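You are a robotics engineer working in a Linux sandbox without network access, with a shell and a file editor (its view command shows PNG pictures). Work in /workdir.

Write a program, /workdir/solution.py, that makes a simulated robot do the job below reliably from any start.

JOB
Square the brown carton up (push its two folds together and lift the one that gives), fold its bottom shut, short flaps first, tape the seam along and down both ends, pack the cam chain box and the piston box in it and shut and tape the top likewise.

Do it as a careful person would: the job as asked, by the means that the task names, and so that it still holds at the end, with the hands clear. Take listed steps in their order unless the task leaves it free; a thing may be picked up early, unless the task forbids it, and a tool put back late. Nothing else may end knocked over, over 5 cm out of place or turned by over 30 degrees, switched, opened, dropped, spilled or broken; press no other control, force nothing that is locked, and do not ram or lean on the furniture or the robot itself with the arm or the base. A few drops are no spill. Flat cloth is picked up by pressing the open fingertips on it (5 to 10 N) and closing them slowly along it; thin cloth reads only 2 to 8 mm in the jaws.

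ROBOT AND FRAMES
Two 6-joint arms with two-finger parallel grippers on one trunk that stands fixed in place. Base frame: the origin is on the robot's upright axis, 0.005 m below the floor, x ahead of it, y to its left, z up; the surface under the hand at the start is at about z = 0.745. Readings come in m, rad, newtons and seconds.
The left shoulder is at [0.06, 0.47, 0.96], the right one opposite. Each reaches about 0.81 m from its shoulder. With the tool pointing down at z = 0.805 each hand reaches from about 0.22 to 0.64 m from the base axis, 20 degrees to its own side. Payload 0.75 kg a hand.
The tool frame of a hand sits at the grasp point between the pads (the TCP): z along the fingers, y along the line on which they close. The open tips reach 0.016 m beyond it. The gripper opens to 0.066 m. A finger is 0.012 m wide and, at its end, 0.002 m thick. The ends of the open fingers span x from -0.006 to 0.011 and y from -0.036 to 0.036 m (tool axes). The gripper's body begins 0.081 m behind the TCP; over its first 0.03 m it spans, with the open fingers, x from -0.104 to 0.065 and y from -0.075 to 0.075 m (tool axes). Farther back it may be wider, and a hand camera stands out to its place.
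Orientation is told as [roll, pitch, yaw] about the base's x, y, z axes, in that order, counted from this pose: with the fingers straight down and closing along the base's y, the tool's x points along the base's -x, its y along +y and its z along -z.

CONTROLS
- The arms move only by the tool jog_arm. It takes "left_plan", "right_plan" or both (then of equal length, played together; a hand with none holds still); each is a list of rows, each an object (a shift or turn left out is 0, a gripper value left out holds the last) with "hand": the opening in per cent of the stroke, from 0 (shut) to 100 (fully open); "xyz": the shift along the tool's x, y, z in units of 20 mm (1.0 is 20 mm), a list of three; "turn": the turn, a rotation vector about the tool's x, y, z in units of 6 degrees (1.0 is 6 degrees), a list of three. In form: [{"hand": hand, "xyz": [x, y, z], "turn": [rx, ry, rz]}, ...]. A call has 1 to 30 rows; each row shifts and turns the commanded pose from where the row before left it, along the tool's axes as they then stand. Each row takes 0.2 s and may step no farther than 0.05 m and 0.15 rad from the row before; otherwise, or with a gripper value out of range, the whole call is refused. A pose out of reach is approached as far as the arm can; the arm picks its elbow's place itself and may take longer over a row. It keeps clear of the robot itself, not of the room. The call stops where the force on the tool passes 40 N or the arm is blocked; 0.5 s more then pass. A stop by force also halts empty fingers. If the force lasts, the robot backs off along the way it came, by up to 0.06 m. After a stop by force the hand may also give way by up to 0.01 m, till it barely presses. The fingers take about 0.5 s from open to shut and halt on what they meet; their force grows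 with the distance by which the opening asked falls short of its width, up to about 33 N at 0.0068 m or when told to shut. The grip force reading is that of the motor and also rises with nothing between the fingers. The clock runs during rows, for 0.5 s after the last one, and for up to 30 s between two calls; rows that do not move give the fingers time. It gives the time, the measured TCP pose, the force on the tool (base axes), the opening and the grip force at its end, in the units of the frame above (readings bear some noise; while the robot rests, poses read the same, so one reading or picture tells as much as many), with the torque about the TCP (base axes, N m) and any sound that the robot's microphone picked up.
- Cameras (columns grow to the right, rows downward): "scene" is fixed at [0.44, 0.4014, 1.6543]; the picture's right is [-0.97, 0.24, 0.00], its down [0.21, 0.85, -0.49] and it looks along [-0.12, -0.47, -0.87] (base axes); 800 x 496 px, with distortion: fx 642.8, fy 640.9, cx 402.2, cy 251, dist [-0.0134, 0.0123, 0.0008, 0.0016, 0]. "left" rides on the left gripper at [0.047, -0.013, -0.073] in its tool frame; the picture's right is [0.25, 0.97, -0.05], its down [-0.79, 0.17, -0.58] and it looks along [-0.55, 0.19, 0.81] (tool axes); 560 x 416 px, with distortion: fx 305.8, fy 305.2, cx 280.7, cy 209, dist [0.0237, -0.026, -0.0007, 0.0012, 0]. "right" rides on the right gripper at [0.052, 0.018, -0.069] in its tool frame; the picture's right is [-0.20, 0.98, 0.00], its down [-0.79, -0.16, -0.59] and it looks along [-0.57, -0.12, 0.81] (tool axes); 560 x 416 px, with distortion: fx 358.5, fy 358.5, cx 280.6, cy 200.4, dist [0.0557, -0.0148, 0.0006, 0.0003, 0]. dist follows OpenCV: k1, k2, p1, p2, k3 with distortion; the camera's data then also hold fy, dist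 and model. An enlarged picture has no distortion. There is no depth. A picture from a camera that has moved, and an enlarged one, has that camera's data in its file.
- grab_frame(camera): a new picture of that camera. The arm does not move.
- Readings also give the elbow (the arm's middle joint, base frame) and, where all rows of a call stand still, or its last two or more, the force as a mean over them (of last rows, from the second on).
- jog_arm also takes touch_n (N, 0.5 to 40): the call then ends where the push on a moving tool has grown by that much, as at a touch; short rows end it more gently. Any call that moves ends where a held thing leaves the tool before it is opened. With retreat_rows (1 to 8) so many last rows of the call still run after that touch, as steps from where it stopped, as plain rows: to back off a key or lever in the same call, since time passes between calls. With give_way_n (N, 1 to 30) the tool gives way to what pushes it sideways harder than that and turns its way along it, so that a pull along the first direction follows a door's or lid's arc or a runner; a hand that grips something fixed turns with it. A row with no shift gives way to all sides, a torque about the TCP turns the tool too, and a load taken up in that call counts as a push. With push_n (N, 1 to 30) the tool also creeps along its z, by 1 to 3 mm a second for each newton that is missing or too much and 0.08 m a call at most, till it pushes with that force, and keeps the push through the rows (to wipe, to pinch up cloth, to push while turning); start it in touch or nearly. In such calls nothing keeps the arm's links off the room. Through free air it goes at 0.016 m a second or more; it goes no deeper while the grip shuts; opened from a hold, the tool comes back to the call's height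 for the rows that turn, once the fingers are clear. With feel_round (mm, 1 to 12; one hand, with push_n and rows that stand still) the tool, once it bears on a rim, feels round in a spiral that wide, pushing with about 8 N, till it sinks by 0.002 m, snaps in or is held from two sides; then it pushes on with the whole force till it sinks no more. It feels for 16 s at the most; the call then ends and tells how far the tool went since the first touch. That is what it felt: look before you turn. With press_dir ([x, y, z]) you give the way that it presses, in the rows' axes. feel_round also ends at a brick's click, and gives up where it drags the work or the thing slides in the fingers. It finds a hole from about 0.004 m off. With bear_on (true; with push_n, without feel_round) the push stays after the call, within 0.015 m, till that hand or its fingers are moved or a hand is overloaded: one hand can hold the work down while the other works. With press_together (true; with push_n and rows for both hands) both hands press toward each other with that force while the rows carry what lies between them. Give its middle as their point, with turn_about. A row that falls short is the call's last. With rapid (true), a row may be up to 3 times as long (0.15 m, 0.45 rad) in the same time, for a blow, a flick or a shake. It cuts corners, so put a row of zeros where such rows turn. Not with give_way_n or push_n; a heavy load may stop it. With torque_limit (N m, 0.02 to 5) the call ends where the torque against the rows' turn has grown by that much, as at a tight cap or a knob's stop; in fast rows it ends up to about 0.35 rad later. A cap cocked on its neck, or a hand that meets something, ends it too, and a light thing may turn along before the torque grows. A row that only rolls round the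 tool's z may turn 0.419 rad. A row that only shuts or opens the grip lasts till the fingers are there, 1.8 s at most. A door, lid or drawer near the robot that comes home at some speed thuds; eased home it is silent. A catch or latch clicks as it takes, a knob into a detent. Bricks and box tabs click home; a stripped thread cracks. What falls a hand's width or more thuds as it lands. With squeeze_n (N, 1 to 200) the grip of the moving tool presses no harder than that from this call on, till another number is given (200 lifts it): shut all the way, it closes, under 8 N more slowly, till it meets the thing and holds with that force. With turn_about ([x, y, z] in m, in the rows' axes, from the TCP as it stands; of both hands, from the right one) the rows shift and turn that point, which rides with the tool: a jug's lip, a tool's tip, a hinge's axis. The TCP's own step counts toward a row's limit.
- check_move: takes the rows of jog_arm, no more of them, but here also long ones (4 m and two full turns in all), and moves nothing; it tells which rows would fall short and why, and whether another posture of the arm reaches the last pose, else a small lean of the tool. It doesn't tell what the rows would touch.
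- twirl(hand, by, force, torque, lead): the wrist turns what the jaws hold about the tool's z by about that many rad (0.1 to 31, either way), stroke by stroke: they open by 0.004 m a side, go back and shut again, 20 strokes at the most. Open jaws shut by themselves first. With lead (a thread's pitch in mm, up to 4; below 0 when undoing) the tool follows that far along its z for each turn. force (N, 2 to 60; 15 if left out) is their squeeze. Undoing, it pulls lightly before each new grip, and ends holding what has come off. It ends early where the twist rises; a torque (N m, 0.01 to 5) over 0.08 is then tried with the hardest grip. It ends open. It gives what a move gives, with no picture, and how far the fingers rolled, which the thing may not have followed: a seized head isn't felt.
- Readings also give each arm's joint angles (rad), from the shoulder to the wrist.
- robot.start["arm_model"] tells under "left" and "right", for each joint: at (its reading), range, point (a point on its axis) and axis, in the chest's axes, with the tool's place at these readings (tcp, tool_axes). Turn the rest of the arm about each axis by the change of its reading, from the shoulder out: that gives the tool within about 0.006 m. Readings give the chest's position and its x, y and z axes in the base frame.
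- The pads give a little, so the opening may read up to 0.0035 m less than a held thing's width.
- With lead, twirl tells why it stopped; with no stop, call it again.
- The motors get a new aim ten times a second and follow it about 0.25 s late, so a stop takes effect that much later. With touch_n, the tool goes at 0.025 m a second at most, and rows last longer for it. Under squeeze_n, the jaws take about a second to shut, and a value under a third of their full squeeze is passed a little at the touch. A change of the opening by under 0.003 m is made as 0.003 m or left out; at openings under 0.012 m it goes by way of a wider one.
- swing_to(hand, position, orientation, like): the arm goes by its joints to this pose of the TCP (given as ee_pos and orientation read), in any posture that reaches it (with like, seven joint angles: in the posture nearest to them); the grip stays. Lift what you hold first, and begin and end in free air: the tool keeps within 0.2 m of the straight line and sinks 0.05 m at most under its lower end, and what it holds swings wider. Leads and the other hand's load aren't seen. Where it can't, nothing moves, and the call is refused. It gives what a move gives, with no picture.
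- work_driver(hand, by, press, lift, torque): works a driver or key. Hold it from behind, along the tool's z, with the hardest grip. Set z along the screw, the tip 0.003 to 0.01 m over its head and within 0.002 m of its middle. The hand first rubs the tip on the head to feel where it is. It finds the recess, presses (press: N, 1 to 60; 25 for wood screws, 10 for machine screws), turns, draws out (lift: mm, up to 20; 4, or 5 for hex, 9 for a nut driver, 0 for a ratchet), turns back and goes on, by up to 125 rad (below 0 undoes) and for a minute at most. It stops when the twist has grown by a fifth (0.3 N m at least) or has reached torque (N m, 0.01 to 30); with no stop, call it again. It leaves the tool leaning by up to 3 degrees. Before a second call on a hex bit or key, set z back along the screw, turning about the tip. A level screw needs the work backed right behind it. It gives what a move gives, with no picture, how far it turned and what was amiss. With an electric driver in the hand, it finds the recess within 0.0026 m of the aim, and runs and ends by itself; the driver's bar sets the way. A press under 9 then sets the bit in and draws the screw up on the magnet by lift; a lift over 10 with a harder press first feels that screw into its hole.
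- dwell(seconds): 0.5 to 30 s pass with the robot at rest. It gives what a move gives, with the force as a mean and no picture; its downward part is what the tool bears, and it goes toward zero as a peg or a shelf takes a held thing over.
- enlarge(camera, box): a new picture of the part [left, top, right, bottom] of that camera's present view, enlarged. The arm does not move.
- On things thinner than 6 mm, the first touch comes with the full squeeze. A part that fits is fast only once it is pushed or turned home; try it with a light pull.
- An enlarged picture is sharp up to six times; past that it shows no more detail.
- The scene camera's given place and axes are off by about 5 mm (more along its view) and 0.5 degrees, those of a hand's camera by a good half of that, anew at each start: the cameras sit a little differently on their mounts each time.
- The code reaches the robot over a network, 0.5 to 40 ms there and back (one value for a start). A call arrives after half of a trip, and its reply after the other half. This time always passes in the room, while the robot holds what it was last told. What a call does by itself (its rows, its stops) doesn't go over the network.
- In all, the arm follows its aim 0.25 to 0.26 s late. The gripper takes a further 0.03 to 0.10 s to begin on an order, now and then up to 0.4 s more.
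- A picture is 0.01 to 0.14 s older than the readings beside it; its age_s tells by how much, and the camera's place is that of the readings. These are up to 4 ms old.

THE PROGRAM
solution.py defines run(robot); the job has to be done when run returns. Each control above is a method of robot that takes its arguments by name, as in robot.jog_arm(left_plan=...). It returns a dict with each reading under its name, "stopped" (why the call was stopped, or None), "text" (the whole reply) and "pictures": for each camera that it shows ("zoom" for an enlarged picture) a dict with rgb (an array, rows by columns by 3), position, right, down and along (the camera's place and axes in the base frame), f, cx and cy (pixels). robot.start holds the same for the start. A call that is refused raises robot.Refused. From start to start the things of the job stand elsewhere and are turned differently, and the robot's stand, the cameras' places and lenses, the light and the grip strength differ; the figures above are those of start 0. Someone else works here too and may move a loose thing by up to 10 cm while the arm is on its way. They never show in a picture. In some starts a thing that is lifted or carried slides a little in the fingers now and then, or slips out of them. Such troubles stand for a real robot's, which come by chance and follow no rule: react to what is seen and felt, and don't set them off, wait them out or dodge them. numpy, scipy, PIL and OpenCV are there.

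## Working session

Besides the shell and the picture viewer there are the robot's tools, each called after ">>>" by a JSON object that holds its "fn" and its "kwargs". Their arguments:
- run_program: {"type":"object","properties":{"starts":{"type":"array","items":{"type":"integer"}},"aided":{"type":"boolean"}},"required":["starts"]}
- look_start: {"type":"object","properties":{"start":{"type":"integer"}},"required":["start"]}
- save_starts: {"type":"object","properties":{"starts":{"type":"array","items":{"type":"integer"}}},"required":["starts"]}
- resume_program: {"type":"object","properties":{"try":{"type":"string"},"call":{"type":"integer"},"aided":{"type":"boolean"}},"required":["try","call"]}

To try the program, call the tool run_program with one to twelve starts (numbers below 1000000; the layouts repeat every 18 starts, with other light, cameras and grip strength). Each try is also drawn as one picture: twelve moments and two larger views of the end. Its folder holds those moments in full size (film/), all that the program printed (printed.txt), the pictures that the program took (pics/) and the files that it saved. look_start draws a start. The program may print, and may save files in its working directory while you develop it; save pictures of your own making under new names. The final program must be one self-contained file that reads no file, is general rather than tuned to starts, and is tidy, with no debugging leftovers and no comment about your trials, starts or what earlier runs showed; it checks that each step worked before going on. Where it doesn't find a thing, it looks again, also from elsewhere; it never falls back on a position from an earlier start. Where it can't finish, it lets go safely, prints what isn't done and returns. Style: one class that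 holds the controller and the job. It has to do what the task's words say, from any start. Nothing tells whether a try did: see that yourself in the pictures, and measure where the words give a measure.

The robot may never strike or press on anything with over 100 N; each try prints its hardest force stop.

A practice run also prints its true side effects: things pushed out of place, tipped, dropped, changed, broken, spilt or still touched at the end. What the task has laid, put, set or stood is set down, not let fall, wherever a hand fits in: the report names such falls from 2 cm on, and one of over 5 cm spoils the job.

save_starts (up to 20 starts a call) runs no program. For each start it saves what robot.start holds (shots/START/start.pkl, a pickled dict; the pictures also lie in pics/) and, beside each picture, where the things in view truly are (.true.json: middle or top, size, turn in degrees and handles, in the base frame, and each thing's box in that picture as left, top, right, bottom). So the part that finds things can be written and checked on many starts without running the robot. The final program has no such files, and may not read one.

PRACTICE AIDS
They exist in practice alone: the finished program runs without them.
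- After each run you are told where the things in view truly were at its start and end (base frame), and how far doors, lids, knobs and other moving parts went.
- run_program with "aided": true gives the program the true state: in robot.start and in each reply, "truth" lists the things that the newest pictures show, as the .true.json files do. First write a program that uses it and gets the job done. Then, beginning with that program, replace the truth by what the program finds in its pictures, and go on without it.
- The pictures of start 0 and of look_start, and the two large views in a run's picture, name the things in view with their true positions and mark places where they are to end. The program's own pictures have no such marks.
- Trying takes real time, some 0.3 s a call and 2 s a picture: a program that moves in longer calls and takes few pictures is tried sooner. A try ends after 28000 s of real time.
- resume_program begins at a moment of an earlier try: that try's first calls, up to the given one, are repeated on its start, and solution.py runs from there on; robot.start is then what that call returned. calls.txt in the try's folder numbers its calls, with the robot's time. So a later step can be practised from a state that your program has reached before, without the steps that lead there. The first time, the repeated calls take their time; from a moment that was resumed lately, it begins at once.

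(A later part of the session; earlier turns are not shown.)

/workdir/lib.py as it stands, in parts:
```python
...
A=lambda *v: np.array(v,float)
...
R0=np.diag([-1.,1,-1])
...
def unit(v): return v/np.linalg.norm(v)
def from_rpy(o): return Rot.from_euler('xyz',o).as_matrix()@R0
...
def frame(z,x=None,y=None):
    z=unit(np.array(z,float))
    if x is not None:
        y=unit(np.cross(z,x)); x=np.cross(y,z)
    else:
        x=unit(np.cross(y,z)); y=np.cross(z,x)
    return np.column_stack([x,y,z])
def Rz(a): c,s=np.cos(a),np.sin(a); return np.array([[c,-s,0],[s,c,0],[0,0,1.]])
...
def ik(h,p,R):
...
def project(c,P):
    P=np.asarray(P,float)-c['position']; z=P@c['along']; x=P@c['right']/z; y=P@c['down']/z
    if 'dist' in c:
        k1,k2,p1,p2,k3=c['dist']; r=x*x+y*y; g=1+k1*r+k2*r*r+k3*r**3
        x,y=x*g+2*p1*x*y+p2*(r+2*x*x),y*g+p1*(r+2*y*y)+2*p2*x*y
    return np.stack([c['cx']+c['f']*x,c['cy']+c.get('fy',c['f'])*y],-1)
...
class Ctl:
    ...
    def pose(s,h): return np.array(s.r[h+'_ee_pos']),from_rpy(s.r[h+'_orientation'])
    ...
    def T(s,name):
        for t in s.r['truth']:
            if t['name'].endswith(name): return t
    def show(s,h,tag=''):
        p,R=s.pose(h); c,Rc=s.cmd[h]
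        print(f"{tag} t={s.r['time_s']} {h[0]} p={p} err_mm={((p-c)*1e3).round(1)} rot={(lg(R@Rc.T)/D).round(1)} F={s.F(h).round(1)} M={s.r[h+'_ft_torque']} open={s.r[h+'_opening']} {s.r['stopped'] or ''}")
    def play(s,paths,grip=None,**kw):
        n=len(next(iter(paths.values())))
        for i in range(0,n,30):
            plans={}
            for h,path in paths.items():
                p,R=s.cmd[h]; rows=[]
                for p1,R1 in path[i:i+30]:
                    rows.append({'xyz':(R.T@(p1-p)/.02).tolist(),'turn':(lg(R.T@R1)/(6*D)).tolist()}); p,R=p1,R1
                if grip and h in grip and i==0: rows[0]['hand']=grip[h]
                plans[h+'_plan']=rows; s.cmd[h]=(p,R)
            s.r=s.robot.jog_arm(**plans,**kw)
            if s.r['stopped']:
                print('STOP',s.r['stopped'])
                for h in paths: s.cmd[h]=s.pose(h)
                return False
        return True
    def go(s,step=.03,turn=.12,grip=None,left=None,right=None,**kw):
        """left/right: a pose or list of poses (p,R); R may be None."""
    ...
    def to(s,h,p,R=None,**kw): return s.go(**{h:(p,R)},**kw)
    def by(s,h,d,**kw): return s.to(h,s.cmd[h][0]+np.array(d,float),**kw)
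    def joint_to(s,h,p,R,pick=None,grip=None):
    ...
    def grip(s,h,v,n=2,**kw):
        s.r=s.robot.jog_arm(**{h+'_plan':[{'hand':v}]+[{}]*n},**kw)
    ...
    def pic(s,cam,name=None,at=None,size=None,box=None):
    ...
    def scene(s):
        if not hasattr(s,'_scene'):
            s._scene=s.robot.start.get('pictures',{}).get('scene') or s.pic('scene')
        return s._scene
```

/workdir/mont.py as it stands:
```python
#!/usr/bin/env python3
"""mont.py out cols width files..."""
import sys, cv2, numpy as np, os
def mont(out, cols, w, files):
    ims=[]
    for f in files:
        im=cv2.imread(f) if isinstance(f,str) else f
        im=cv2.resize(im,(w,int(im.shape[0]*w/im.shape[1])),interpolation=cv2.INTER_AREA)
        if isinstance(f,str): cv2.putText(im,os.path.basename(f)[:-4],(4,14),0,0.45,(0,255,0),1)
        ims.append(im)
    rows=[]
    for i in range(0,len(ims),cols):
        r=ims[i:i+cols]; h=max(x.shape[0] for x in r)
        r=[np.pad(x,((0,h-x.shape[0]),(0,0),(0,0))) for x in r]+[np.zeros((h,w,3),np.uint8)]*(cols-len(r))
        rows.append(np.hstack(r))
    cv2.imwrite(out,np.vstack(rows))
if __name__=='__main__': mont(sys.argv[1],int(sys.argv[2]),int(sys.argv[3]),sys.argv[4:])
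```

View /workdir/view/a.png

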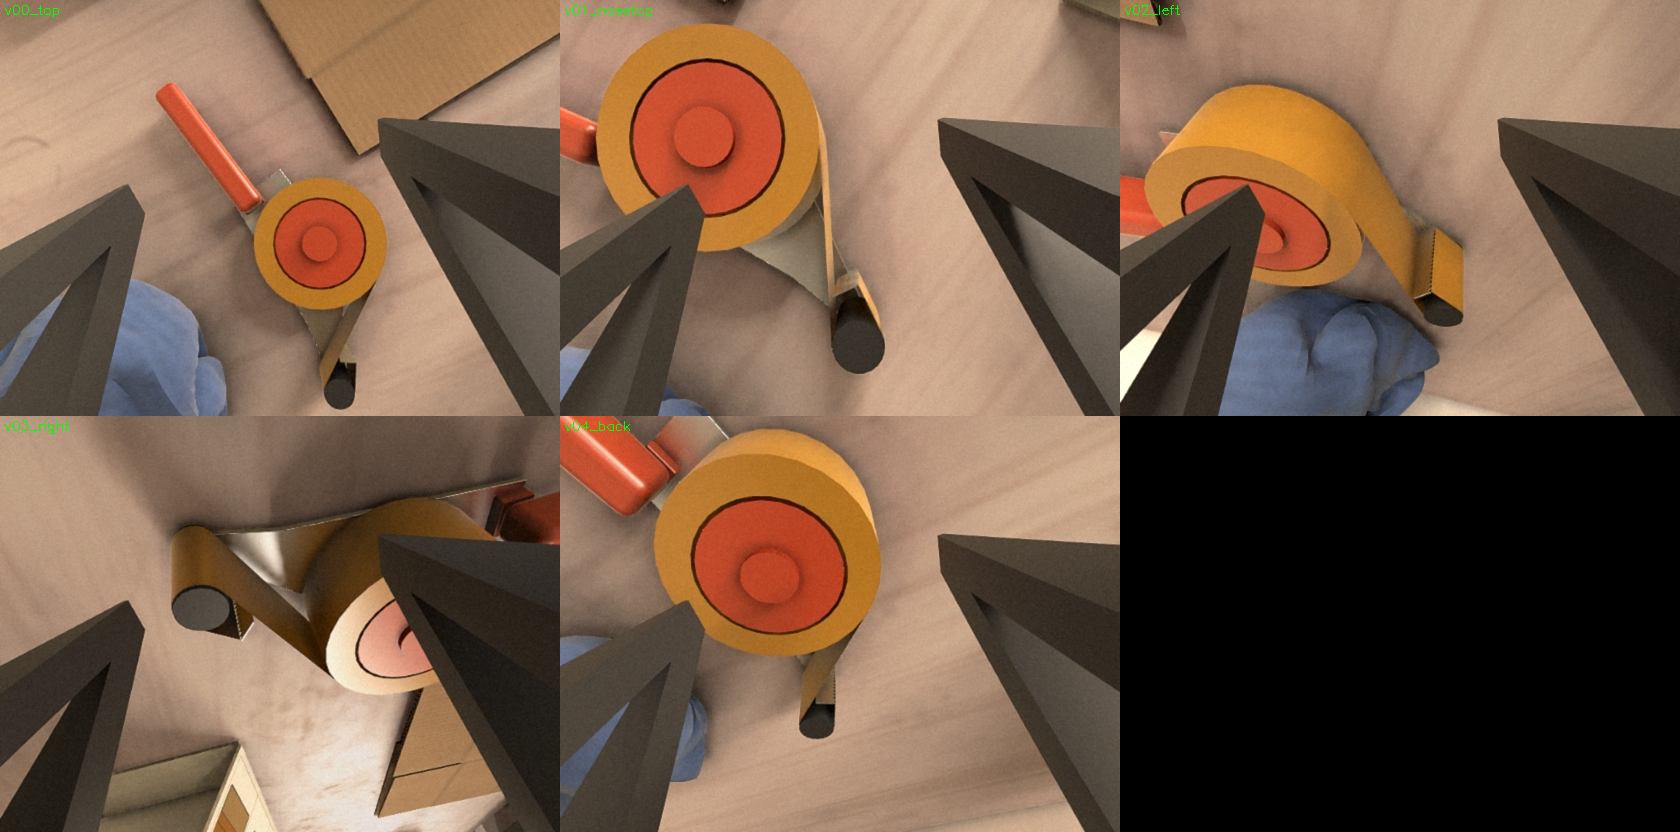

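```bash
cd /workdir && cat >> lib.py <<'EOF'
def ortho(c,o,u,v,w,h,res,grid=None):
    """Picture of the plane through o (centre) with image right=u, up=v."""
    nx,ny=int(w/res),int(h/res); a,b=np.meshgrid((np.arange(nx)-nx/2)*res,(ny/2-np.arange(ny))*res)
    m=project(c,np.array(o)+a[...,None]*u+b[...,None]*v).astype(np.float32)
    im=cv2.remap(np.ascontiguousarray(c['rgb'][...,::-1]),m[...,0],m[...,1],cv2.INTER_CUBIC)
    if grid:
        for i in range(-100,100):
            for j in range(-100,100):
                x,y=int(nx/2+i*grid/res),int(ny/2-j*grid/res)
                if 0<=x<nx and 0<=y<ny: cv2.circle(im,(x,y),2 if i%5==0 and j%5==0 else 0,(255,255,0) if i or j else (0,0,255),-1)
    return im
EOF
python3 -c "
from lib import *
c,r=pickle.load(open('runs/003_start2/v00_top.pkl','rb'))
G=A(.464,-.524,.798);u=Rz(9*D)@X;v=np.cross(Z,u)
a=ortho(c,G,u,v,.4,.18,.0003,.01)
c,r=pickle.load(open('runs/003_start2/v01_nosetop.pkl','rb'))
b=ortho(c,G,u,v,.4,.18,.0003,.01)
cv2.imwrite('view/a.png',np.vstack([a,b]))
"
```

```text
(no output)
```

View /workdir/view/a.png

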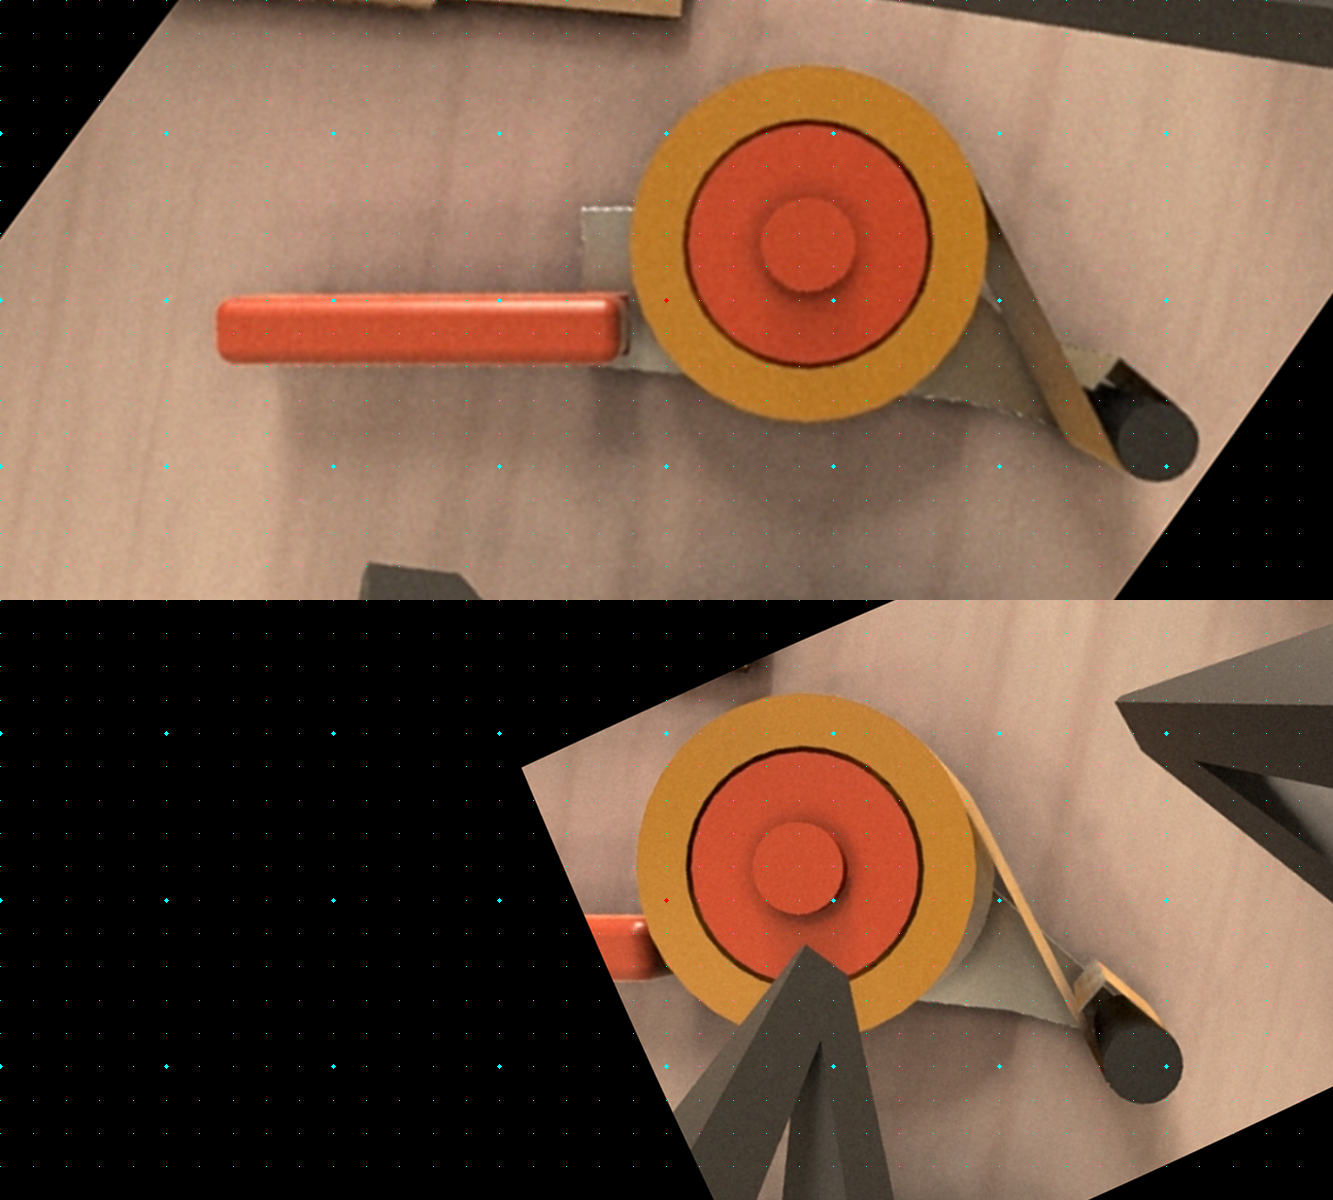

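```bash
cd /workdir
cat >> lib.py <<'EOF'
def quiet():
    import sys
    sys.stdout=open('log.txt','w',buffering=1)
def state(c,tag=''):
    o=[]
    for t in c.r['truth']:
        n=t['name']
        if 'now' in t: o.append(''.join(w[0] if w!='back' else 'k' for w in n.split()[2:4])+f"={t['now']:.0f}")
    C=c.T(' carton')
    print('  ',tag,' '.join(sorted(o,key=lambda x:x[1]+x[0])),C and (C['centre'],C['yaw'],C['tilt']))
EOF
cat > solution.py <<'EOF'
import sys; sys.path.insert(0,'/workdir')
from lib import *
def run(robot):
    quiet()
    c=Ctl(robot); S=c.scene()
    C=c.T(' carton'); z0=C['foot_top_z'][0]
    O=A(*C['centre'][:2],z0); u=Rz(C['yaw']*D)@X; v=np.cross(Z,u)   # u: to the right, v: away from robot
    c.joint_to('right',A(.35,-.6,1.0),Rz(-.4)@R0)
    P=A(.36,.05,1.0); d=unit(P-S['position'])
    for name,kw in (('side',dict(y=-d)),('face',dict(x=d))):
        z=unit(np.cross(d,X)); z*=-np.sign(z[2])
        R=frame(z,**kw)
        if name=='side' and R[0,0]>0: R=R@Rz(np.pi)
        c.joint_to('left',P,R); c.pic('scene',name,at=P-.06*z,size=.4)
    c.grip('left',0); c.pic('scene','shut',at=P-.06*z,size=.4); c.grip('left',100)
    RL=frame(-Z+.15*u,x=u); RR=frame(-Z*np.cos(40*D)-u*np.sin(40*D),x=u)
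    a=O-.12*u; b=O+.29*u
    c.joint_to('left',a-.025*u+.08*Z,RL); c.joint_to('right',b+.04*u+.08*Z,RR)
    c.go(left=(a-.025*u+.03*Z,None),right=(b+.04*u+.03*Z,None),step=.01)
    for i in range(8):
        c.go(left=(c.cmd['left'][0]-.003*Z,None),right=(c.cmd['right'][0]-.003*Z,None)); c.show('left'); c.show('right')
    c.pic('scene','down',at=O+.1*u,size=.7); state(c)
EOF
```

```text
(no output)
```

>>> {"fn": "run_program", "kwargs": {"starts": [5], "aided": true}}

```text
start 5: the program crashed; ended at 3 s after 1 calls; force stops 0; side effects: none; picture: runs/004_start5/film.png
truly, at the start (base frame, m): brown carton middle [0.422, -0.101, 0.742], turned -87.0 degrees; cam chain box middle [0.325, 0.145, 0.753], turned 5.0 degrees; brown carton inside top [0.377, -0.103, 0.828], turned -87.0 degrees; piston box middle [0.479, 0.146, 0.764], turned -108.0 degrees; brown carton back bottom flap middle [0.337, -0.276, 0.751], turned to 0.0 degrees (shut 90.0, open 0.0); brown carton back wall middle [0.431, -0.271, 0.751], turned to 178.0 degrees (shut 90.0, open 0.0); brown carton front bottom flap middle [0.328, -0.106, 0.742], turned to 0.0 degrees (shut 90.0, open 0.0); brown carton left bottom flap middle [0.33, -0.071, 0.749], turned to 0.0 degrees (shut 90.0, open 0.0); brown carton left wall middle [0.42, -0.066, 0.749], turned to 2.0 degrees (shut 90.0, open 0.0); brown carton back top flap middle [0.525, -0.265, 0.751], turned to 0.0 degrees (shut 90.0, open 0.0); brown carton front top flap middle [0.515, -0.096, 0.742], turned to 0.0 degrees (shut 90.0, open 0.0); brown carton left top flap middle [0.509, -0.061, 0.749], turned to 0.0 degrees (shut 90.0, open 0.0); blue towel tub middle [0.617, 0.413, 0.768], turned -91.0 degrees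; yellow towel middle [0.649, 0.409, 0.77], its own corners [[0.61, 0.414, 0.745], [0.546, 0.339, 0.761], [0.725, 0.317, 0.745], [0.746, 0.532, 0.767]], 29% lying open; red tape gun middle [0.495, -0.521, 0.769], turned -9.0 degrees; carton leaflet middle [0.784, -0.103, 0.873], turned -95.0 degrees
truly, at the end (base frame, m): brown carton middle [0.422, -0.101, 0.742], turned -87.0 degrees; cam chain box middle [0.325, 0.145, 0.753], turned 5.0 degrees; brown carton inside top [0.377, -0.103, 0.828], turned -87.0 degrees; piston box middle [0.479, 0.146, 0.764], turned -108.0 degrees; red tape gun middle [0.495, -0.521, 0.769], turned -9.0 degrees; brown carton left wall middle [0.42, -0.066, 0.749], turned to 2.0 degrees (shut 90.0, open 0.0); brown carton left bottom flap middle [0.33, -0.071, 0.749], turned to 0.0 degrees (shut 90.0, open 0.0); brown carton left top flap middle [0.509, -0.061, 0.749], turned to 0.0 degrees (shut 90.0, open 0.0); blue work t-shirt middle [0.623, -0.756, 0.786], its own corners (two of the hem, then the upper outer ends) [[0.579, -0.854, 0.742], [0.598, -0.822, 0.741], [0.661, -0.854, 0.771], [0.647, -0.853, 0.744]], the middle of its top edge [0.646, -0.698, 0.819], 12% lying open; brown carton front bottom flap middle [0.328, -0.106, 0.742], turned to 0.0 degrees (shut 90.0, open 0.0); brown carton right wall middle [0.433, -0.306, 0.745], turned to 2.0 degrees (shut 90.0, open 0.0); brown carton front top flap middle [0.515, -0.096, 0.742], turned to 0.0 degrees (shut 90.0, open 0.0); brown carton back bottom flap middle [0.337, -0.276, 0.751], turned to 0.0 degrees (shut 90.0, open 0.0); blue towel tub middle [0.617, 0.413, 0.768], turned -91.0 degrees; brown carton back wall middle [0.431, -0.271, 0.751], turned to 178.0 degrees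 (shut 90.0, open 0.0); yellow towel middle [0.649, 0.409, 0.77], its own corners [[0.61, 0.414, 0.745], [0.546, 0.339, 0.761], [0.725, 0.317, 0.745], [0.746, 0.532, 0.767]], 29% lying open
truly, parts that move: brown carton back bottom flap turns from 90 (shut) to 0 (open) degrees: 0 at the start, 0 to 0 on the way, 0 at the end; brown carton back wall turns from 90 (shut) to 0 (open) degrees: 178 at the start, 178 to 178 on the way, 178 at the end; brown carton front bottom flap turns from 90 (shut) to 0 (open) degrees: 0 at the start, 0 to 0 on the way, 0 at the end; brown carton left bottom flap turns from 90 (shut) to 0 (open) degrees: 0 at the start, 0 to 0 on the way, 0 at the end; brown carton left wall turns from 90 (shut) to 0 (open) degrees: 2 at the start, 2 to 2 on the way, 2 at the end; brown carton back top flap turns from 90 (shut) to 0 (open) degrees: 0 at the start, 0 to 0 on the way, 0 at the end; brown carton front top flap turns from 90 (shut) to 0 (open) degrees: 0 at the start, 0 to 0 on the way, 0 at the end; brown carton left top flap turns from 90 (shut) to 0 (open) degrees: 0 at the start, 0 to 0 on the way, 0 at the end
Traceback (most recent call last):
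  File "solution.py", line 14, in run
    c.joint_to('left',P,R); c.pic('scene',name,at=P-.06*z,size=.4)
    ~~~~~~~~~~^^^^^^^^^^^^
  File "/workdir/lib.py", line 102, in joint_to
    assert S,('unreachable',h,p)
           ^
AssertionError: ('unreachable', 'left', array([0.36, 0.05, 1.  ]))
```

>>> {"fn": "save_starts", "kwargs": {"starts": [18,19,20,21,23,25,36,37,43,1000]}}

```text
shots/18: start.pkl, pics/000_scene.true.json, pics/000_right.true.json, pics/000_left.true.json
shots/19: start.pkl, pics/000_scene.true.json, pics/000_right.true.json, pics/000_left.true.json
shots/20: start.pkl, pics/000_scene.true.json, pics/000_right.true.json, pics/000_left.true.json
shots/21: start.pkl, pics/000_scene.true.json, pics/000_right.true.json, pics/000_left.true.json
shots/23: start.pkl, pics/000_scene.true.json, pics/000_right.true.json, pics/000_left.true.json
shots/25: start.pkl, pics/000_scene.true.json, pics/000_right.true.json, pics/000_left.true.json
shots/36: start.pkl, pics/000_scene.true.json, pics/000_right.true.json, pics/000_left.true.json
shots/37: start.pkl, pics/000_scene.true.json, pics/000_right.true.json, pics/000_left.true.json
shots/43: start.pkl, pics/000_scene.true.json, pics/000_right.true.json, pics/000_left.true.json
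shots/1000: start.pkl, pics/000_scene.true.json, pics/000_right.true.json, pics/000_left.true.json
```

```bash
cd /workdir && cat > tab.py <<'EOF'
import json,pickle,sys
def truth(i):
    T={}
    for c in ('scene','left','right'):
        for t in json.load(open(f'/workdir/shots/{i}/pics/000_{c}.true.json'))['things']: T[t['name']]=t
    return T
if __name__=='__main__':
  for i in map(int,sys.argv[1:]):
    T=truth(i)
    s=pickle.load(open(f'shots/{i}/start.pkl','rb'))
    def f(n):
        for k,t in T.items():
            if k.endswith(n): return f"{k[:6]} {t.get('centre',t.get('top'))} {t['yaw']}".replace(', ',',')
    print(i,i%18,f('inside'),f('tape gun'),f('chain box'),f('piston box'),s['pictures']['scene']['position'].round(2))
EOF
python3 tab.py 0 18 36 1 19 37 2 20 3 21 5 23 7 25 43 10 1000
```

```text
0 0 brown  [0.32,-0.128,0.834] -97.0 red ta [0.394,-0.51,0.774] 25.0 cam ch [0.354,0.149,0.759] -94.0 piston [0.491,0.141,0.77] 86.0 [0.44 0.4  1.65]
18 0 brown  [0.32,-0.128,0.834] -97.0 red ta [0.394,-0.51,0.774] 25.0 cam ch [0.354,0.149,0.759] -94.0 piston [0.491,0.141,0.77] 86.0 [0.27 0.49 1.59]
36 0 brown  [0.32,-0.128,0.834] -97.0 red ta [0.394,-0.51,0.774] 25.0 cam ch [0.354,0.149,0.759] -94.0 piston [0.491,0.141,0.77] 86.0 [0.31 0.93 1.61]
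1 1 brown  [0.461,-0.232,0.835] -125.0 None cam ch [0.376,0.102,0.76] 91.0 piston [0.536,0.017,0.772] 150.0 [0.26 0.98 1.99]
19 1 brown  [0.461,-0.232,0.835] -125.0 None cam ch [0.376,0.102,0.76] 91.0 piston [0.536,0.017,0.772] 150.0 [0.45 0.36 1.66]
37 1 brown  [0.461,-0.232,0.835] -125.0 None cam ch [0.376,0.102,0.76] 91.0 piston [0.536,0.017,0.772] 150.0 [0.4  0.34 1.67]
2 2 brown  [0.251,-0.161,0.829] -87.0 red ta [0.464,-0.524,0.769] 9.0 cam ch [0.333,0.177,0.754] -95.0 piston [0.464,0.18,0.765] -123.0 [ 0.2  -0.73  1.49]
20 2 brown  [0.251,-0.161,0.829] -87.0 None cam ch [0.333,0.177,0.754] -95.0 piston [0.464,0.18,0.765] -123.0 [ 0.26 -0.72  1.51]
3 3 brown  [0.386,-0.114,0.82] -80.0 red ta [0.442,-0.512,0.761] 15.0 cam ch [0.368,0.182,0.745] -74.0 piston [0.574,0.228,0.756] -116.0 [0.38 0.61 1.45]
21 3 brown  [0.386,-0.114,0.82] -80.0 red ta [0.442,-0.512,0.761] 15.0 cam ch [0.368,0.182,0.745] -74.0 piston [0.574,0.228,0.756] -116.0 [0.15 0.41 1.59]
5 5 brown  [0.377,-0.103,0.828] -87.0 red ta [0.495,-0.521,0.769] -9.0 cam ch [0.325,0.145,0.753] 5.0 piston [0.479,0.146,0.764] -108.0 [0.09 0.33 1.61]
23 5 brown  [0.377,-0.103,0.828] -87.0 None cam ch [0.325,0.145,0.753] 5.0 piston [0.479,0.146,0.764] -108.0 [0.13 0.9  1.56]
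7 7 brown  [0.369,-0.224,0.833] -112.0 red ta [0.315,-0.707,0.773] -15.0 cam ch [0.371,-0.027,0.758] 129.0 piston [0.475,-0.024,0.769] -16.0 [0.46 0.78 1.64]
25 7 brown  [0.369,-0.224,0.833] -112.0 red ta [0.315,-0.707,0.773] -15.0 cam ch [0.371,-0.027,0.758] 129.0 piston [0.475,-0.024,0.769] -16.0 [-0.39 -0.31  1.47]
43 7 brown  [0.369,-0.224,0.833] -112.0 None cam ch [0.371,-0.027,0.758] 129.0 piston [0.475,-0.024,0.769] -16.0 [0.41 0.91 2.  ]
10 10 brown  [0.267,-0.112,0.825] -95.0 red ta [0.374,-0.474,0.765] -24.0 cam ch [0.375,0.271,0.75] 168.0 piston [0.533,0.183,0.761] -110.0 [-0.01 -0.13  1.73]
1000 10 None red ta [0.374,-0.474,0.765] -24.0 cam ch [0.375,0.271,0.75] 168.0 piston [0.533,0.183,0.761] -110.0 [-0.23  1.27  1.68]
```

```bash
cd /workdir && python3 - <<'EOF'
s=open('solution.py').read()
s=s.replace("""        z=unit(np.cross(d,X)); z*=-np.sign(z[2])
""","""        z=unit(np.cross(d,X)); z*=-np.sign(z[1])
""").replace("if name=='side' and R[0,0]>0: R=R@Rz(np.pi)","if not ik('left',P,R): R=R@Rz(np.pi)")
open('solution.py','w').write(s)
from lib import *
P=A(.36,.05,1.0); d=unit(P-A(.09,.33,1.61)); z=unit(np.cross(d,X)); z*=-np.sign(z[1])
for kw in (dict(y=-d),dict(x=d)): print(ik('left',P,frame(z,**kw)))
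EOF
```

```text
[array([-0.6717,  0.6185,  1.9573, -2.3489,  1.6197, -1.622 ]), array([-0.6717,  0.6185,  1.9573,  0.7927, -1.6197,  1.5196])]
[array([-0.6717,  0.6185,  1.9573,  0.7927, -1.6197, -0.0512])]
```

>>> {"fn": "run_program", "kwargs": {"starts": [5], "aided": true}}

```text
start 5: the program ran to its end; ended at 31 s after 20 calls; force stops 2, the hardest at 51 N; side effects: carton gun is still touched; picture: runs/006_start5/film.png
truly, at the start (base frame, m): brown carton middle [0.422, -0.101, 0.742], turned -87.0 degrees; cam chain box middle [0.325, 0.145, 0.753], turned 5.0 degrees; brown carton inside top [0.377, -0.103, 0.828], turned -87.0 degrees; piston box middle [0.479, 0.146, 0.764], turned -108.0 degrees; brown carton back bottom flap middle [0.337, -0.276, 0.751], turned to 0.0 degrees (shut 90.0, open 0.0); brown carton back wall middle [0.431, -0.271, 0.751], turned to 178.0 degrees (shut 90.0, open 0.0); brown carton front bottom flap middle [0.328, -0.106, 0.742], turned to 0.0 degrees (shut 90.0, open 0.0); brown carton left bottom flap middle [0.33, -0.071, 0.749], turned to 0.0 degrees (shut 90.0, open 0.0); brown carton left wall middle [0.42, -0.066, 0.749], turned to 2.0 degrees (shut 90.0, open 0.0); brown carton back top flap middle [0.525, -0.265, 0.751], turned to 0.0 degrees (shut 90.0, open 0.0); brown carton front top flap middle [0.515, -0.096, 0.742], turned to 0.0 degrees (shut 90.0, open 0.0); brown carton left top flap middle [0.509, -0.061, 0.749], turned to 0.0 degrees (shut 90.0, open 0.0); blue towel tub middle [0.617, 0.413, 0.768], turned -91.0 degrees; yellow towel middle [0.649, 0.409, 0.77], its own corners [[0.61, 0.414, 0.745], [0.546, 0.339, 0.761], [0.725, 0.317, 0.745], [0.746, 0.532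, 0.767]], 29% lying open; red tape gun middle [0.495, -0.521, 0.769], turned -9.0 degrees; carton leaflet middle [0.784, -0.103, 0.873], turned -95.0 degrees
truly, at the end (base frame, m): brown carton middle [0.422, -0.101, 0.742], turned -87.0 degrees; cam chain box middle [0.382, 0.172, 0.753], turned 7.0 degrees; brown carton inside top [0.377, -0.103, 0.828], turned -87.0 degrees; piston box middle [0.487, 0.148, 0.764], turned -105.0 degrees; brown carton left wall middle [0.42, -0.066, 0.749], turned to 2.0 degrees (shut 90.0, open 0.0); brown carton right wall middle [0.433, -0.306, 0.745], turned to 2.0 degrees (shut 90.0, open 0.0); red tape gun middle [0.5, -0.522, 0.769], turned -10.0 degrees; brown carton left top flap middle [0.509, -0.061, 0.749], turned to 0.0 degrees (shut 90.0, open 0.0); brown carton left bottom flap middle [0.33, -0.071, 0.749], turned to 0.0 degrees (shut 90.0, open 0.0); brown carton right top flap middle [0.523, -0.301, 0.745], turned to -0.0 degrees (shut 90.0, open 0.0); brown carton right bottom flap middle [0.343, -0.311, 0.745], turned to -0.0 degrees (shut 90.0, open 0.0); brown carton back wall middle [0.431, -0.271, 0.751], turned to 178.0 degrees (shut 90.0, open 0.0); brown carton front top flap middle [0.515, -0.096, 0.742], turned to 0.0 degrees (shut 90.0, open 0.0); brown carton front bottom flap middle [0.328, -0.106, 0.742], turned to 0.0 degrees (shut 90.0, open 0.0); brown carton back top flap middle [0.525, -0.265, 0.751], turned to 0.0 degrees (shut 90.0, open 0.0); brown carton back bottom flap middle [0.337, -0.276, 0.751], turned to 0.0 degrees (shut 90.0, open 0.0)
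truly, parts that move: brown carton back bottom flap turns from 90 (shut) to 0 (open) degrees: 0 at the start, 0 to 0 on the way, 0 at the end; brown carton back wall turns from 90 (shut) to 0 (open) degrees: 178 at the start, 178 to 178 on the way, 178 at the end; brown carton front bottom flap turns from 90 (shut) to 0 (open) degrees: 0 at the start, 0 to 0 on the way, 0 at the end; brown carton left bottom flap turns from 90 (shut) to 0 (open) degrees: 0 at the start, 0 to 0 on the way, 0 at the end; brown carton left wall turns from 90 (shut) to 0 (open) degrees: 2 at the start, 2 to 2 on the way, 2 at the end; brown carton back top flap turns from 90 (shut) to 0 (open) degrees: 0 at the start, 0 to 0 on the way, 0 at the end; brown carton front top flap turns from 90 (shut) to 0 (open) degrees: 0 at the start, 0 to 0 on the way, 0 at the end; brown carton left top flap turns from 90 (shut) to 0 (open) degrees: 0 at the start, 0 to 0 on the way, 0 at the end
```

```bash
cd /workdir && cat > last.sh <<'EOF'
#!/bin/bash
# last.sh [cols] [width]: log of the last run and a montage of its saved pictures
cd /workdir; d=$(ls -d runs/* | sort -V | tail -1); echo $d; cat $d/log.txt | cut -c1-${3:-260}
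ls $d/v*.png >/dev/null 2>&1 && python3 mont.py view/a.png ${1:-3} ${2:-530} $d/v*.png; tail -1 $d/calls.txt
EOF
chmod +x last.sh; ./last.sh 2 800
```

```text
runs/006_start5
STOP stopped in row 21 (left hand): the force on the tool passed its limit at 51 N (the readings are from after the stop); the commanded pose is now the measured one
 t=25.1 l p=[0.416  0.0434 0.7709] err_mm=[ 1.6 -0.4  3.9] rot=[-0.3 -0.   0.3] F=[ 2.  -1.5  5.1] M=[0.31, 0.17, -0.05] open=0.0655 
 t=25.1 r p=[ 0.4379 -0.4257  0.7684] err_mm=[-1.4  4.8  1.4] rot=[ 1.2  0.8 -0.3] F=[-13.7   0.6  13. ] M=[-0.44, 0.18, 0.02] open=0.0659 
 t=25.8 l p=[0.4152 0.0437 0.7667] err_mm=[ 0.8 -0.1  2.7] rot=[-0.2  0.   0.3] F=[-3.4  4.6  4.8] M=[0.34, 0.19, -0.03] open=0.0655 
 t=25.8 r p=[ 0.4394 -0.4259  0.7683] err_mm=[0.1 4.6 4.3] rot=[ 1.2  0.8 -0.5] F=[-14.9   0.9  17.1] M=[-0.89, 0.12, -0.15] open=0.0659 
 t=26.6 l p=[0.415  0.0439 0.7641] err_mm=[0.6 0.1 3.1] rot=[-0.2  0.2  0.4] F=[-3.8  5.6  4. ] M=[0.29, 0.22, -0.03] open=0.0655 
 t=26.6 r p=[ 0.4411 -0.4258  0.7679] err_mm=[1.8 4.7 6.9] rot=[ 1.2  0.7 -0.8] F=[-14.3   1.4  22. ] M=[-1.41, 0.15, -0.25] open=0.0659 
 t=27.3 l p=[0.415  0.044  0.7603] err_mm=[0.6 0.2 2.3] rot=[-0.2  0.2  0.4] F=[-3.7  3.9  5.1] M=[0.31, 0.19, -0.07] open=0.0655 
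 t=27.3 r p=[ 0.4423 -0.4256  0.7681] err_mm=[ 3.   4.9 10.1] rot=[ 1.2  0.6 -1.2] F=[-16.9   1.1  26.3] M=[-1.79, 0.13, -0.38] open=0.0659 
 t=28.1 l p=[0.4151 0.0436 0.758 ] err_mm=[ 0.7 -0.2  3. ] rot=[-0.2  0.   0.4] F=[-2.2  2.8  4.2] M=[0.3, 0.23, -0.08] open=0.0655 
 t=28.1 r p=[ 0.4435 -0.4258  0.7678] err_mm=[ 4.2  4.7 12.8] rot=[ 1.2  0.4 -1.4] F=[-17.4   0.9  30.6] M=[-2.06, 0.21, -0.51] open=0.0659 
STOP stopped in row 1 (right hand): the force on the tool passed its limit at 40 N (the readings are from after the stop); the commanded pose is now the measured one
 t=29.3 l p=[0.4155 0.0431 0.7562] err_mm=[0. 0. 0.] rot=[0. 0. 0.] F=[ 0.4 -0.4  2.1] M=[-0.18, -0.48, 0.12] open=0.0651 stopped in row 1 (right hand): the force on the tool passed its limit at 40 N (the readings are from after the stop); the commanded pose i
 t=29.3 r p=[ 0.4453 -0.4256  0.7686] err_mm=[0. 0. 0.] rot=[0. 0. 0.] F=[-1.1  0.   5.2] M=[-1.34, -0.06, -0.11] open=0.0659 stopped in row 1 (right hand): the force on the tool passed its limit at 40 N (the readings are from after the stop); the commanded po
 t=30.0 l p=[0.4155 0.0431 0.7562] err_mm=[0. 0. 3.] rot=[0. 0. 0.] F=[-7.   8.9  4.6] M=[-0.01, -0.24, 0.14] open=0.0651 
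 t=30.0 r p=[ 0.4455 -0.4255  0.7687] err_mm=[0.2 0.1 3.1] rot=[ 0.1  0.  -0.1] F=[-5.2  0.2  8.8] M=[-0.92, -0.01, -0.28] open=0.0659 
 t=30.8 l p=[0.4157 0.0429 0.7562] err_mm=[ 0.2 -0.2  6. ] rot=[-0.1 -0.   0.1] F=[ 0.8 -0.8  5.8] M=[0.39, 0.07, 0.08] open=0.0647 
 t=30.8 r p=[ 0.4464 -0.4258  0.7685] err_mm=[ 1.1 -0.2  5.9] rot=[ 0.1 -0.  -0.2] F=[-9.9  2.  12.2] M=[-0.56, 0.19, -0.21] open=0.0659 
    fb=0 kb=0 lb=0 ft=0 kt=0 lt=0 kw=178 lw=2 ([0.422, -0.101, 0.742], -87.0, 0)
20 30.9 s enlarge
```

View /workdir/view/a.png

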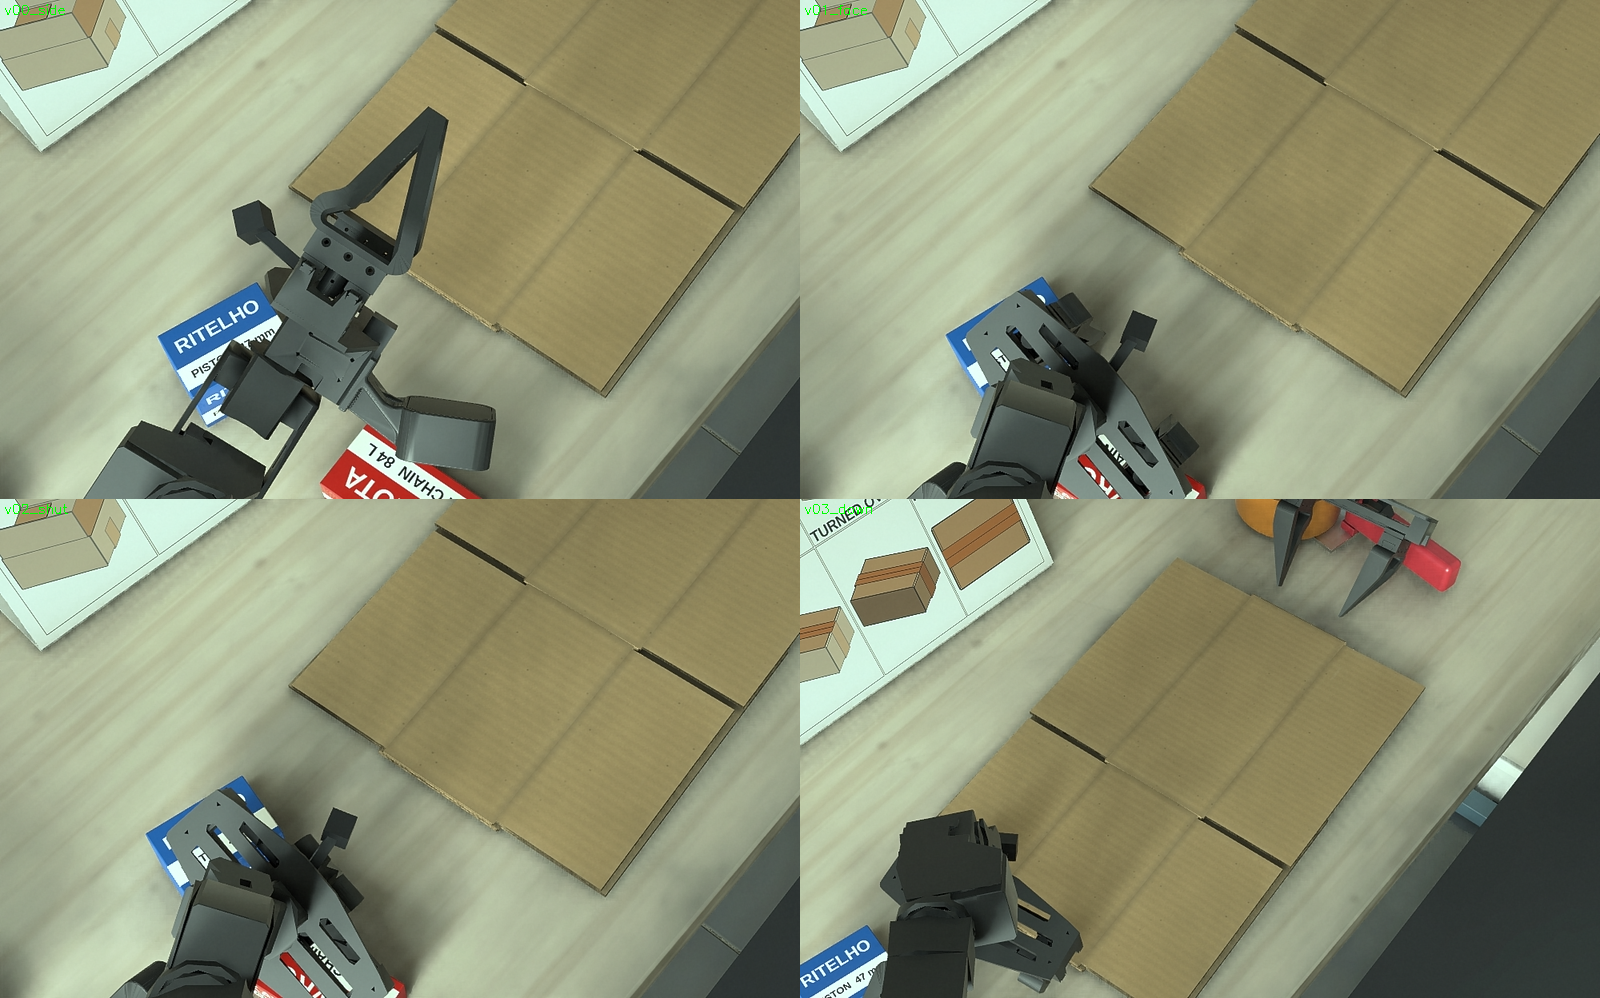

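```bash
cd /workdir && python3 -c "
from lib import *
c,r=pickle.load(open('runs/006_start5/v00_side.pkl','rb'))
R=from_rpy(r['left_orientation']);p=A(*r['left_ee_pos'])
print(r['left_joint angles'], R.T@(c['position']-p))
a=ortho(c,p-.1*R[:,2],R[:,2],R[:,0],.3,.26,.0003,.01)
cv2.imwrite('view/a.png',a)
c,r=pickle.load(open('runs/006_start5/v01_face.pkl','rb'))
print(r['text'][:600])
"
```

```text
[0.674, 0.6, 0.0, 1.953, 2.339, 1.611, 1.613] [0.0147 0.7195 0.0012]
time_s: 13.1
left_ee_pos: [0.4063, 0.124, 0.7801]
left_orientation: [-0.413, 0.391, 1.187]
left_wrist_force: [-1.2, 1.4, 1.7]
left_ft_torque: [0.09, -0.35, 0.08]
left_opening: 0.0659
left_grip_force: 0.1
left_joint angles: [0.7, 0.543, 0.0, 1.939, 1.011, 0.248, 1.03]
left_elbow: [0.2169, 0.337, 1.186]
right_ee_pos: [0.3519, -0.5991, 0.9924]
right_orientation: [0.019, 0.023, -0.399]
right_wrist_force: [3.0, -1.4, 2.7]
right_ft_torque: [0.14, 0.32, 0.0]
right_opening: 0.0659
right_grip_force: 0.0
right_joint angles: [-0.428, -0.089, 0.0, 1.902, 0.019, 1.353, -0.031]
right_elbow: [0.0901, -0.484,
```

View /workdir/view/a.png

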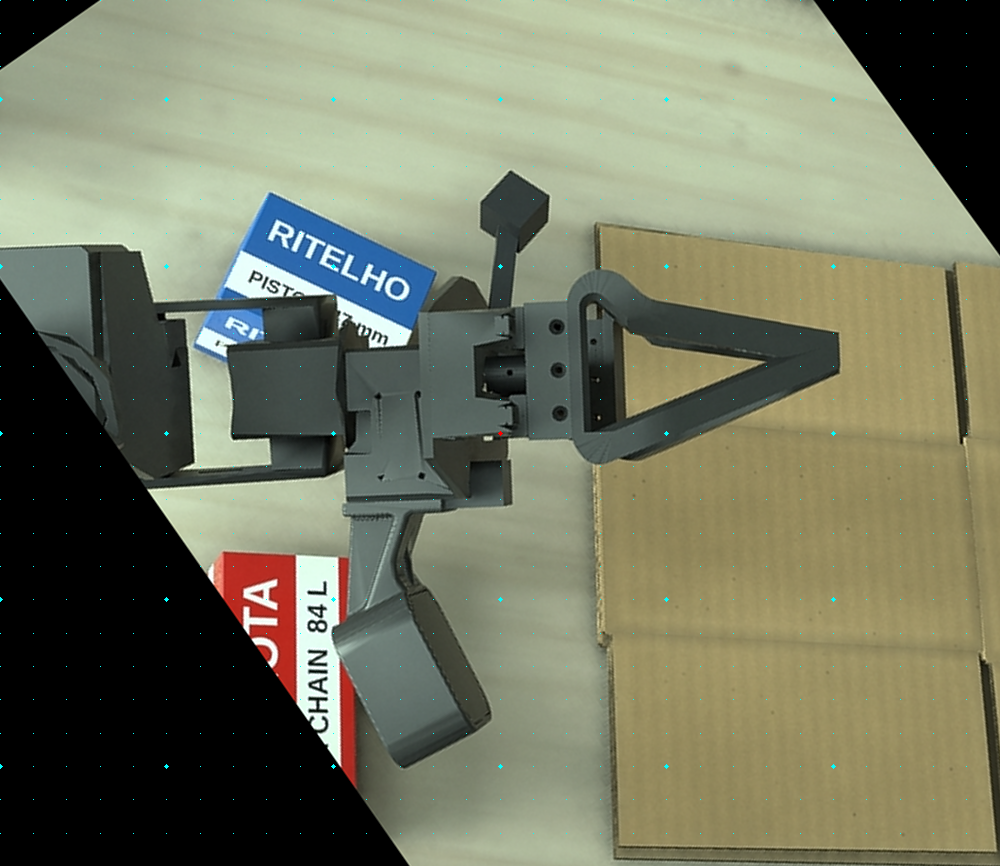

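```bash
cd /workdir
cat >> lib.py <<'EOF'
def touch(c,h,d,dist,n=4,back=0):
    """Move along d till the push grows by n newtons."""
    d=unit(np.array(d,float)); p,R=c.cmd[h]; k=int(np.ceil(dist/.003))
    hit=not c.play({h:[(p+d*dist*(i+1)/k,R) for i in range(k)]},touch_n=n)
    c.show(h,'touch' if hit else 'NO touch')
    if back: c.by(h,-d*back)
    return hit
EOF
sed -i "s/{s.r\['stopped'\] or ''}\")/\")/; s/print('STOP',s.r\['stopped'\])/print('STOP',s.r['stopped'].replace(' (the readings are from after the stop)',''))/" lib.py
cat > solution.py <<'EOF'
import sys; sys.path.insert(0,'/workdir')
from lib import *
def run(robot):
    quiet()
    c=Ctl(robot); S=c.scene()
    C=c.T(' carton'); z0=C['foot_top_z'][0]
    O=A(*C['centre'][:2],z0); u=Rz(C['yaw']*D)@X; v=np.cross(Z,u)   # u: to the right, v: away from robot
    RL=frame(-Z*np.cos(48*D)+u*np.sin(48*D),x=-u); RR=frame(-Z*np.cos(12*D)-u*np.sin(12*D),x=-u)
    a=O-.12*u; b=O+.29*u
    c.joint_to('left',a-.03*u+.08*Z,RL); c.joint_to('right',b+.02*u+.08*Z-.01*v,RR,grip=50)
    c.go(left=(a-.03*u+.045*Z,None),right=(b+.02*u+.05*Z-.01*v,None),step=.01)
    touch(c,'left',-Z,.06); touch(c,'right',-Z,.06)
    c.pic('scene','down',at=O+.1*u,size=.7); state(c)
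    for i in range(7):
        c.by('right',-.008*u,step=.004); c.show('left'); c.show('right'); state(c)
    c.pic('right','push'); c.pic('left','push'); c.pic('scene','push',at=O+.1*u,size=.7)
    p0=c.cmd['right'][0]
    for th in (6,12,20,30,45,60):
        c.to('right',p0+.17*((np.cos(th*D)-1)*u+np.sin(th*D)*Z),step=.006); c.show('right',str(th)); state(c)
    c.pic('right','up'); c.pic('scene','up',at=O+.1*u,size=.7)
EOF
```

```text
(no output)
```

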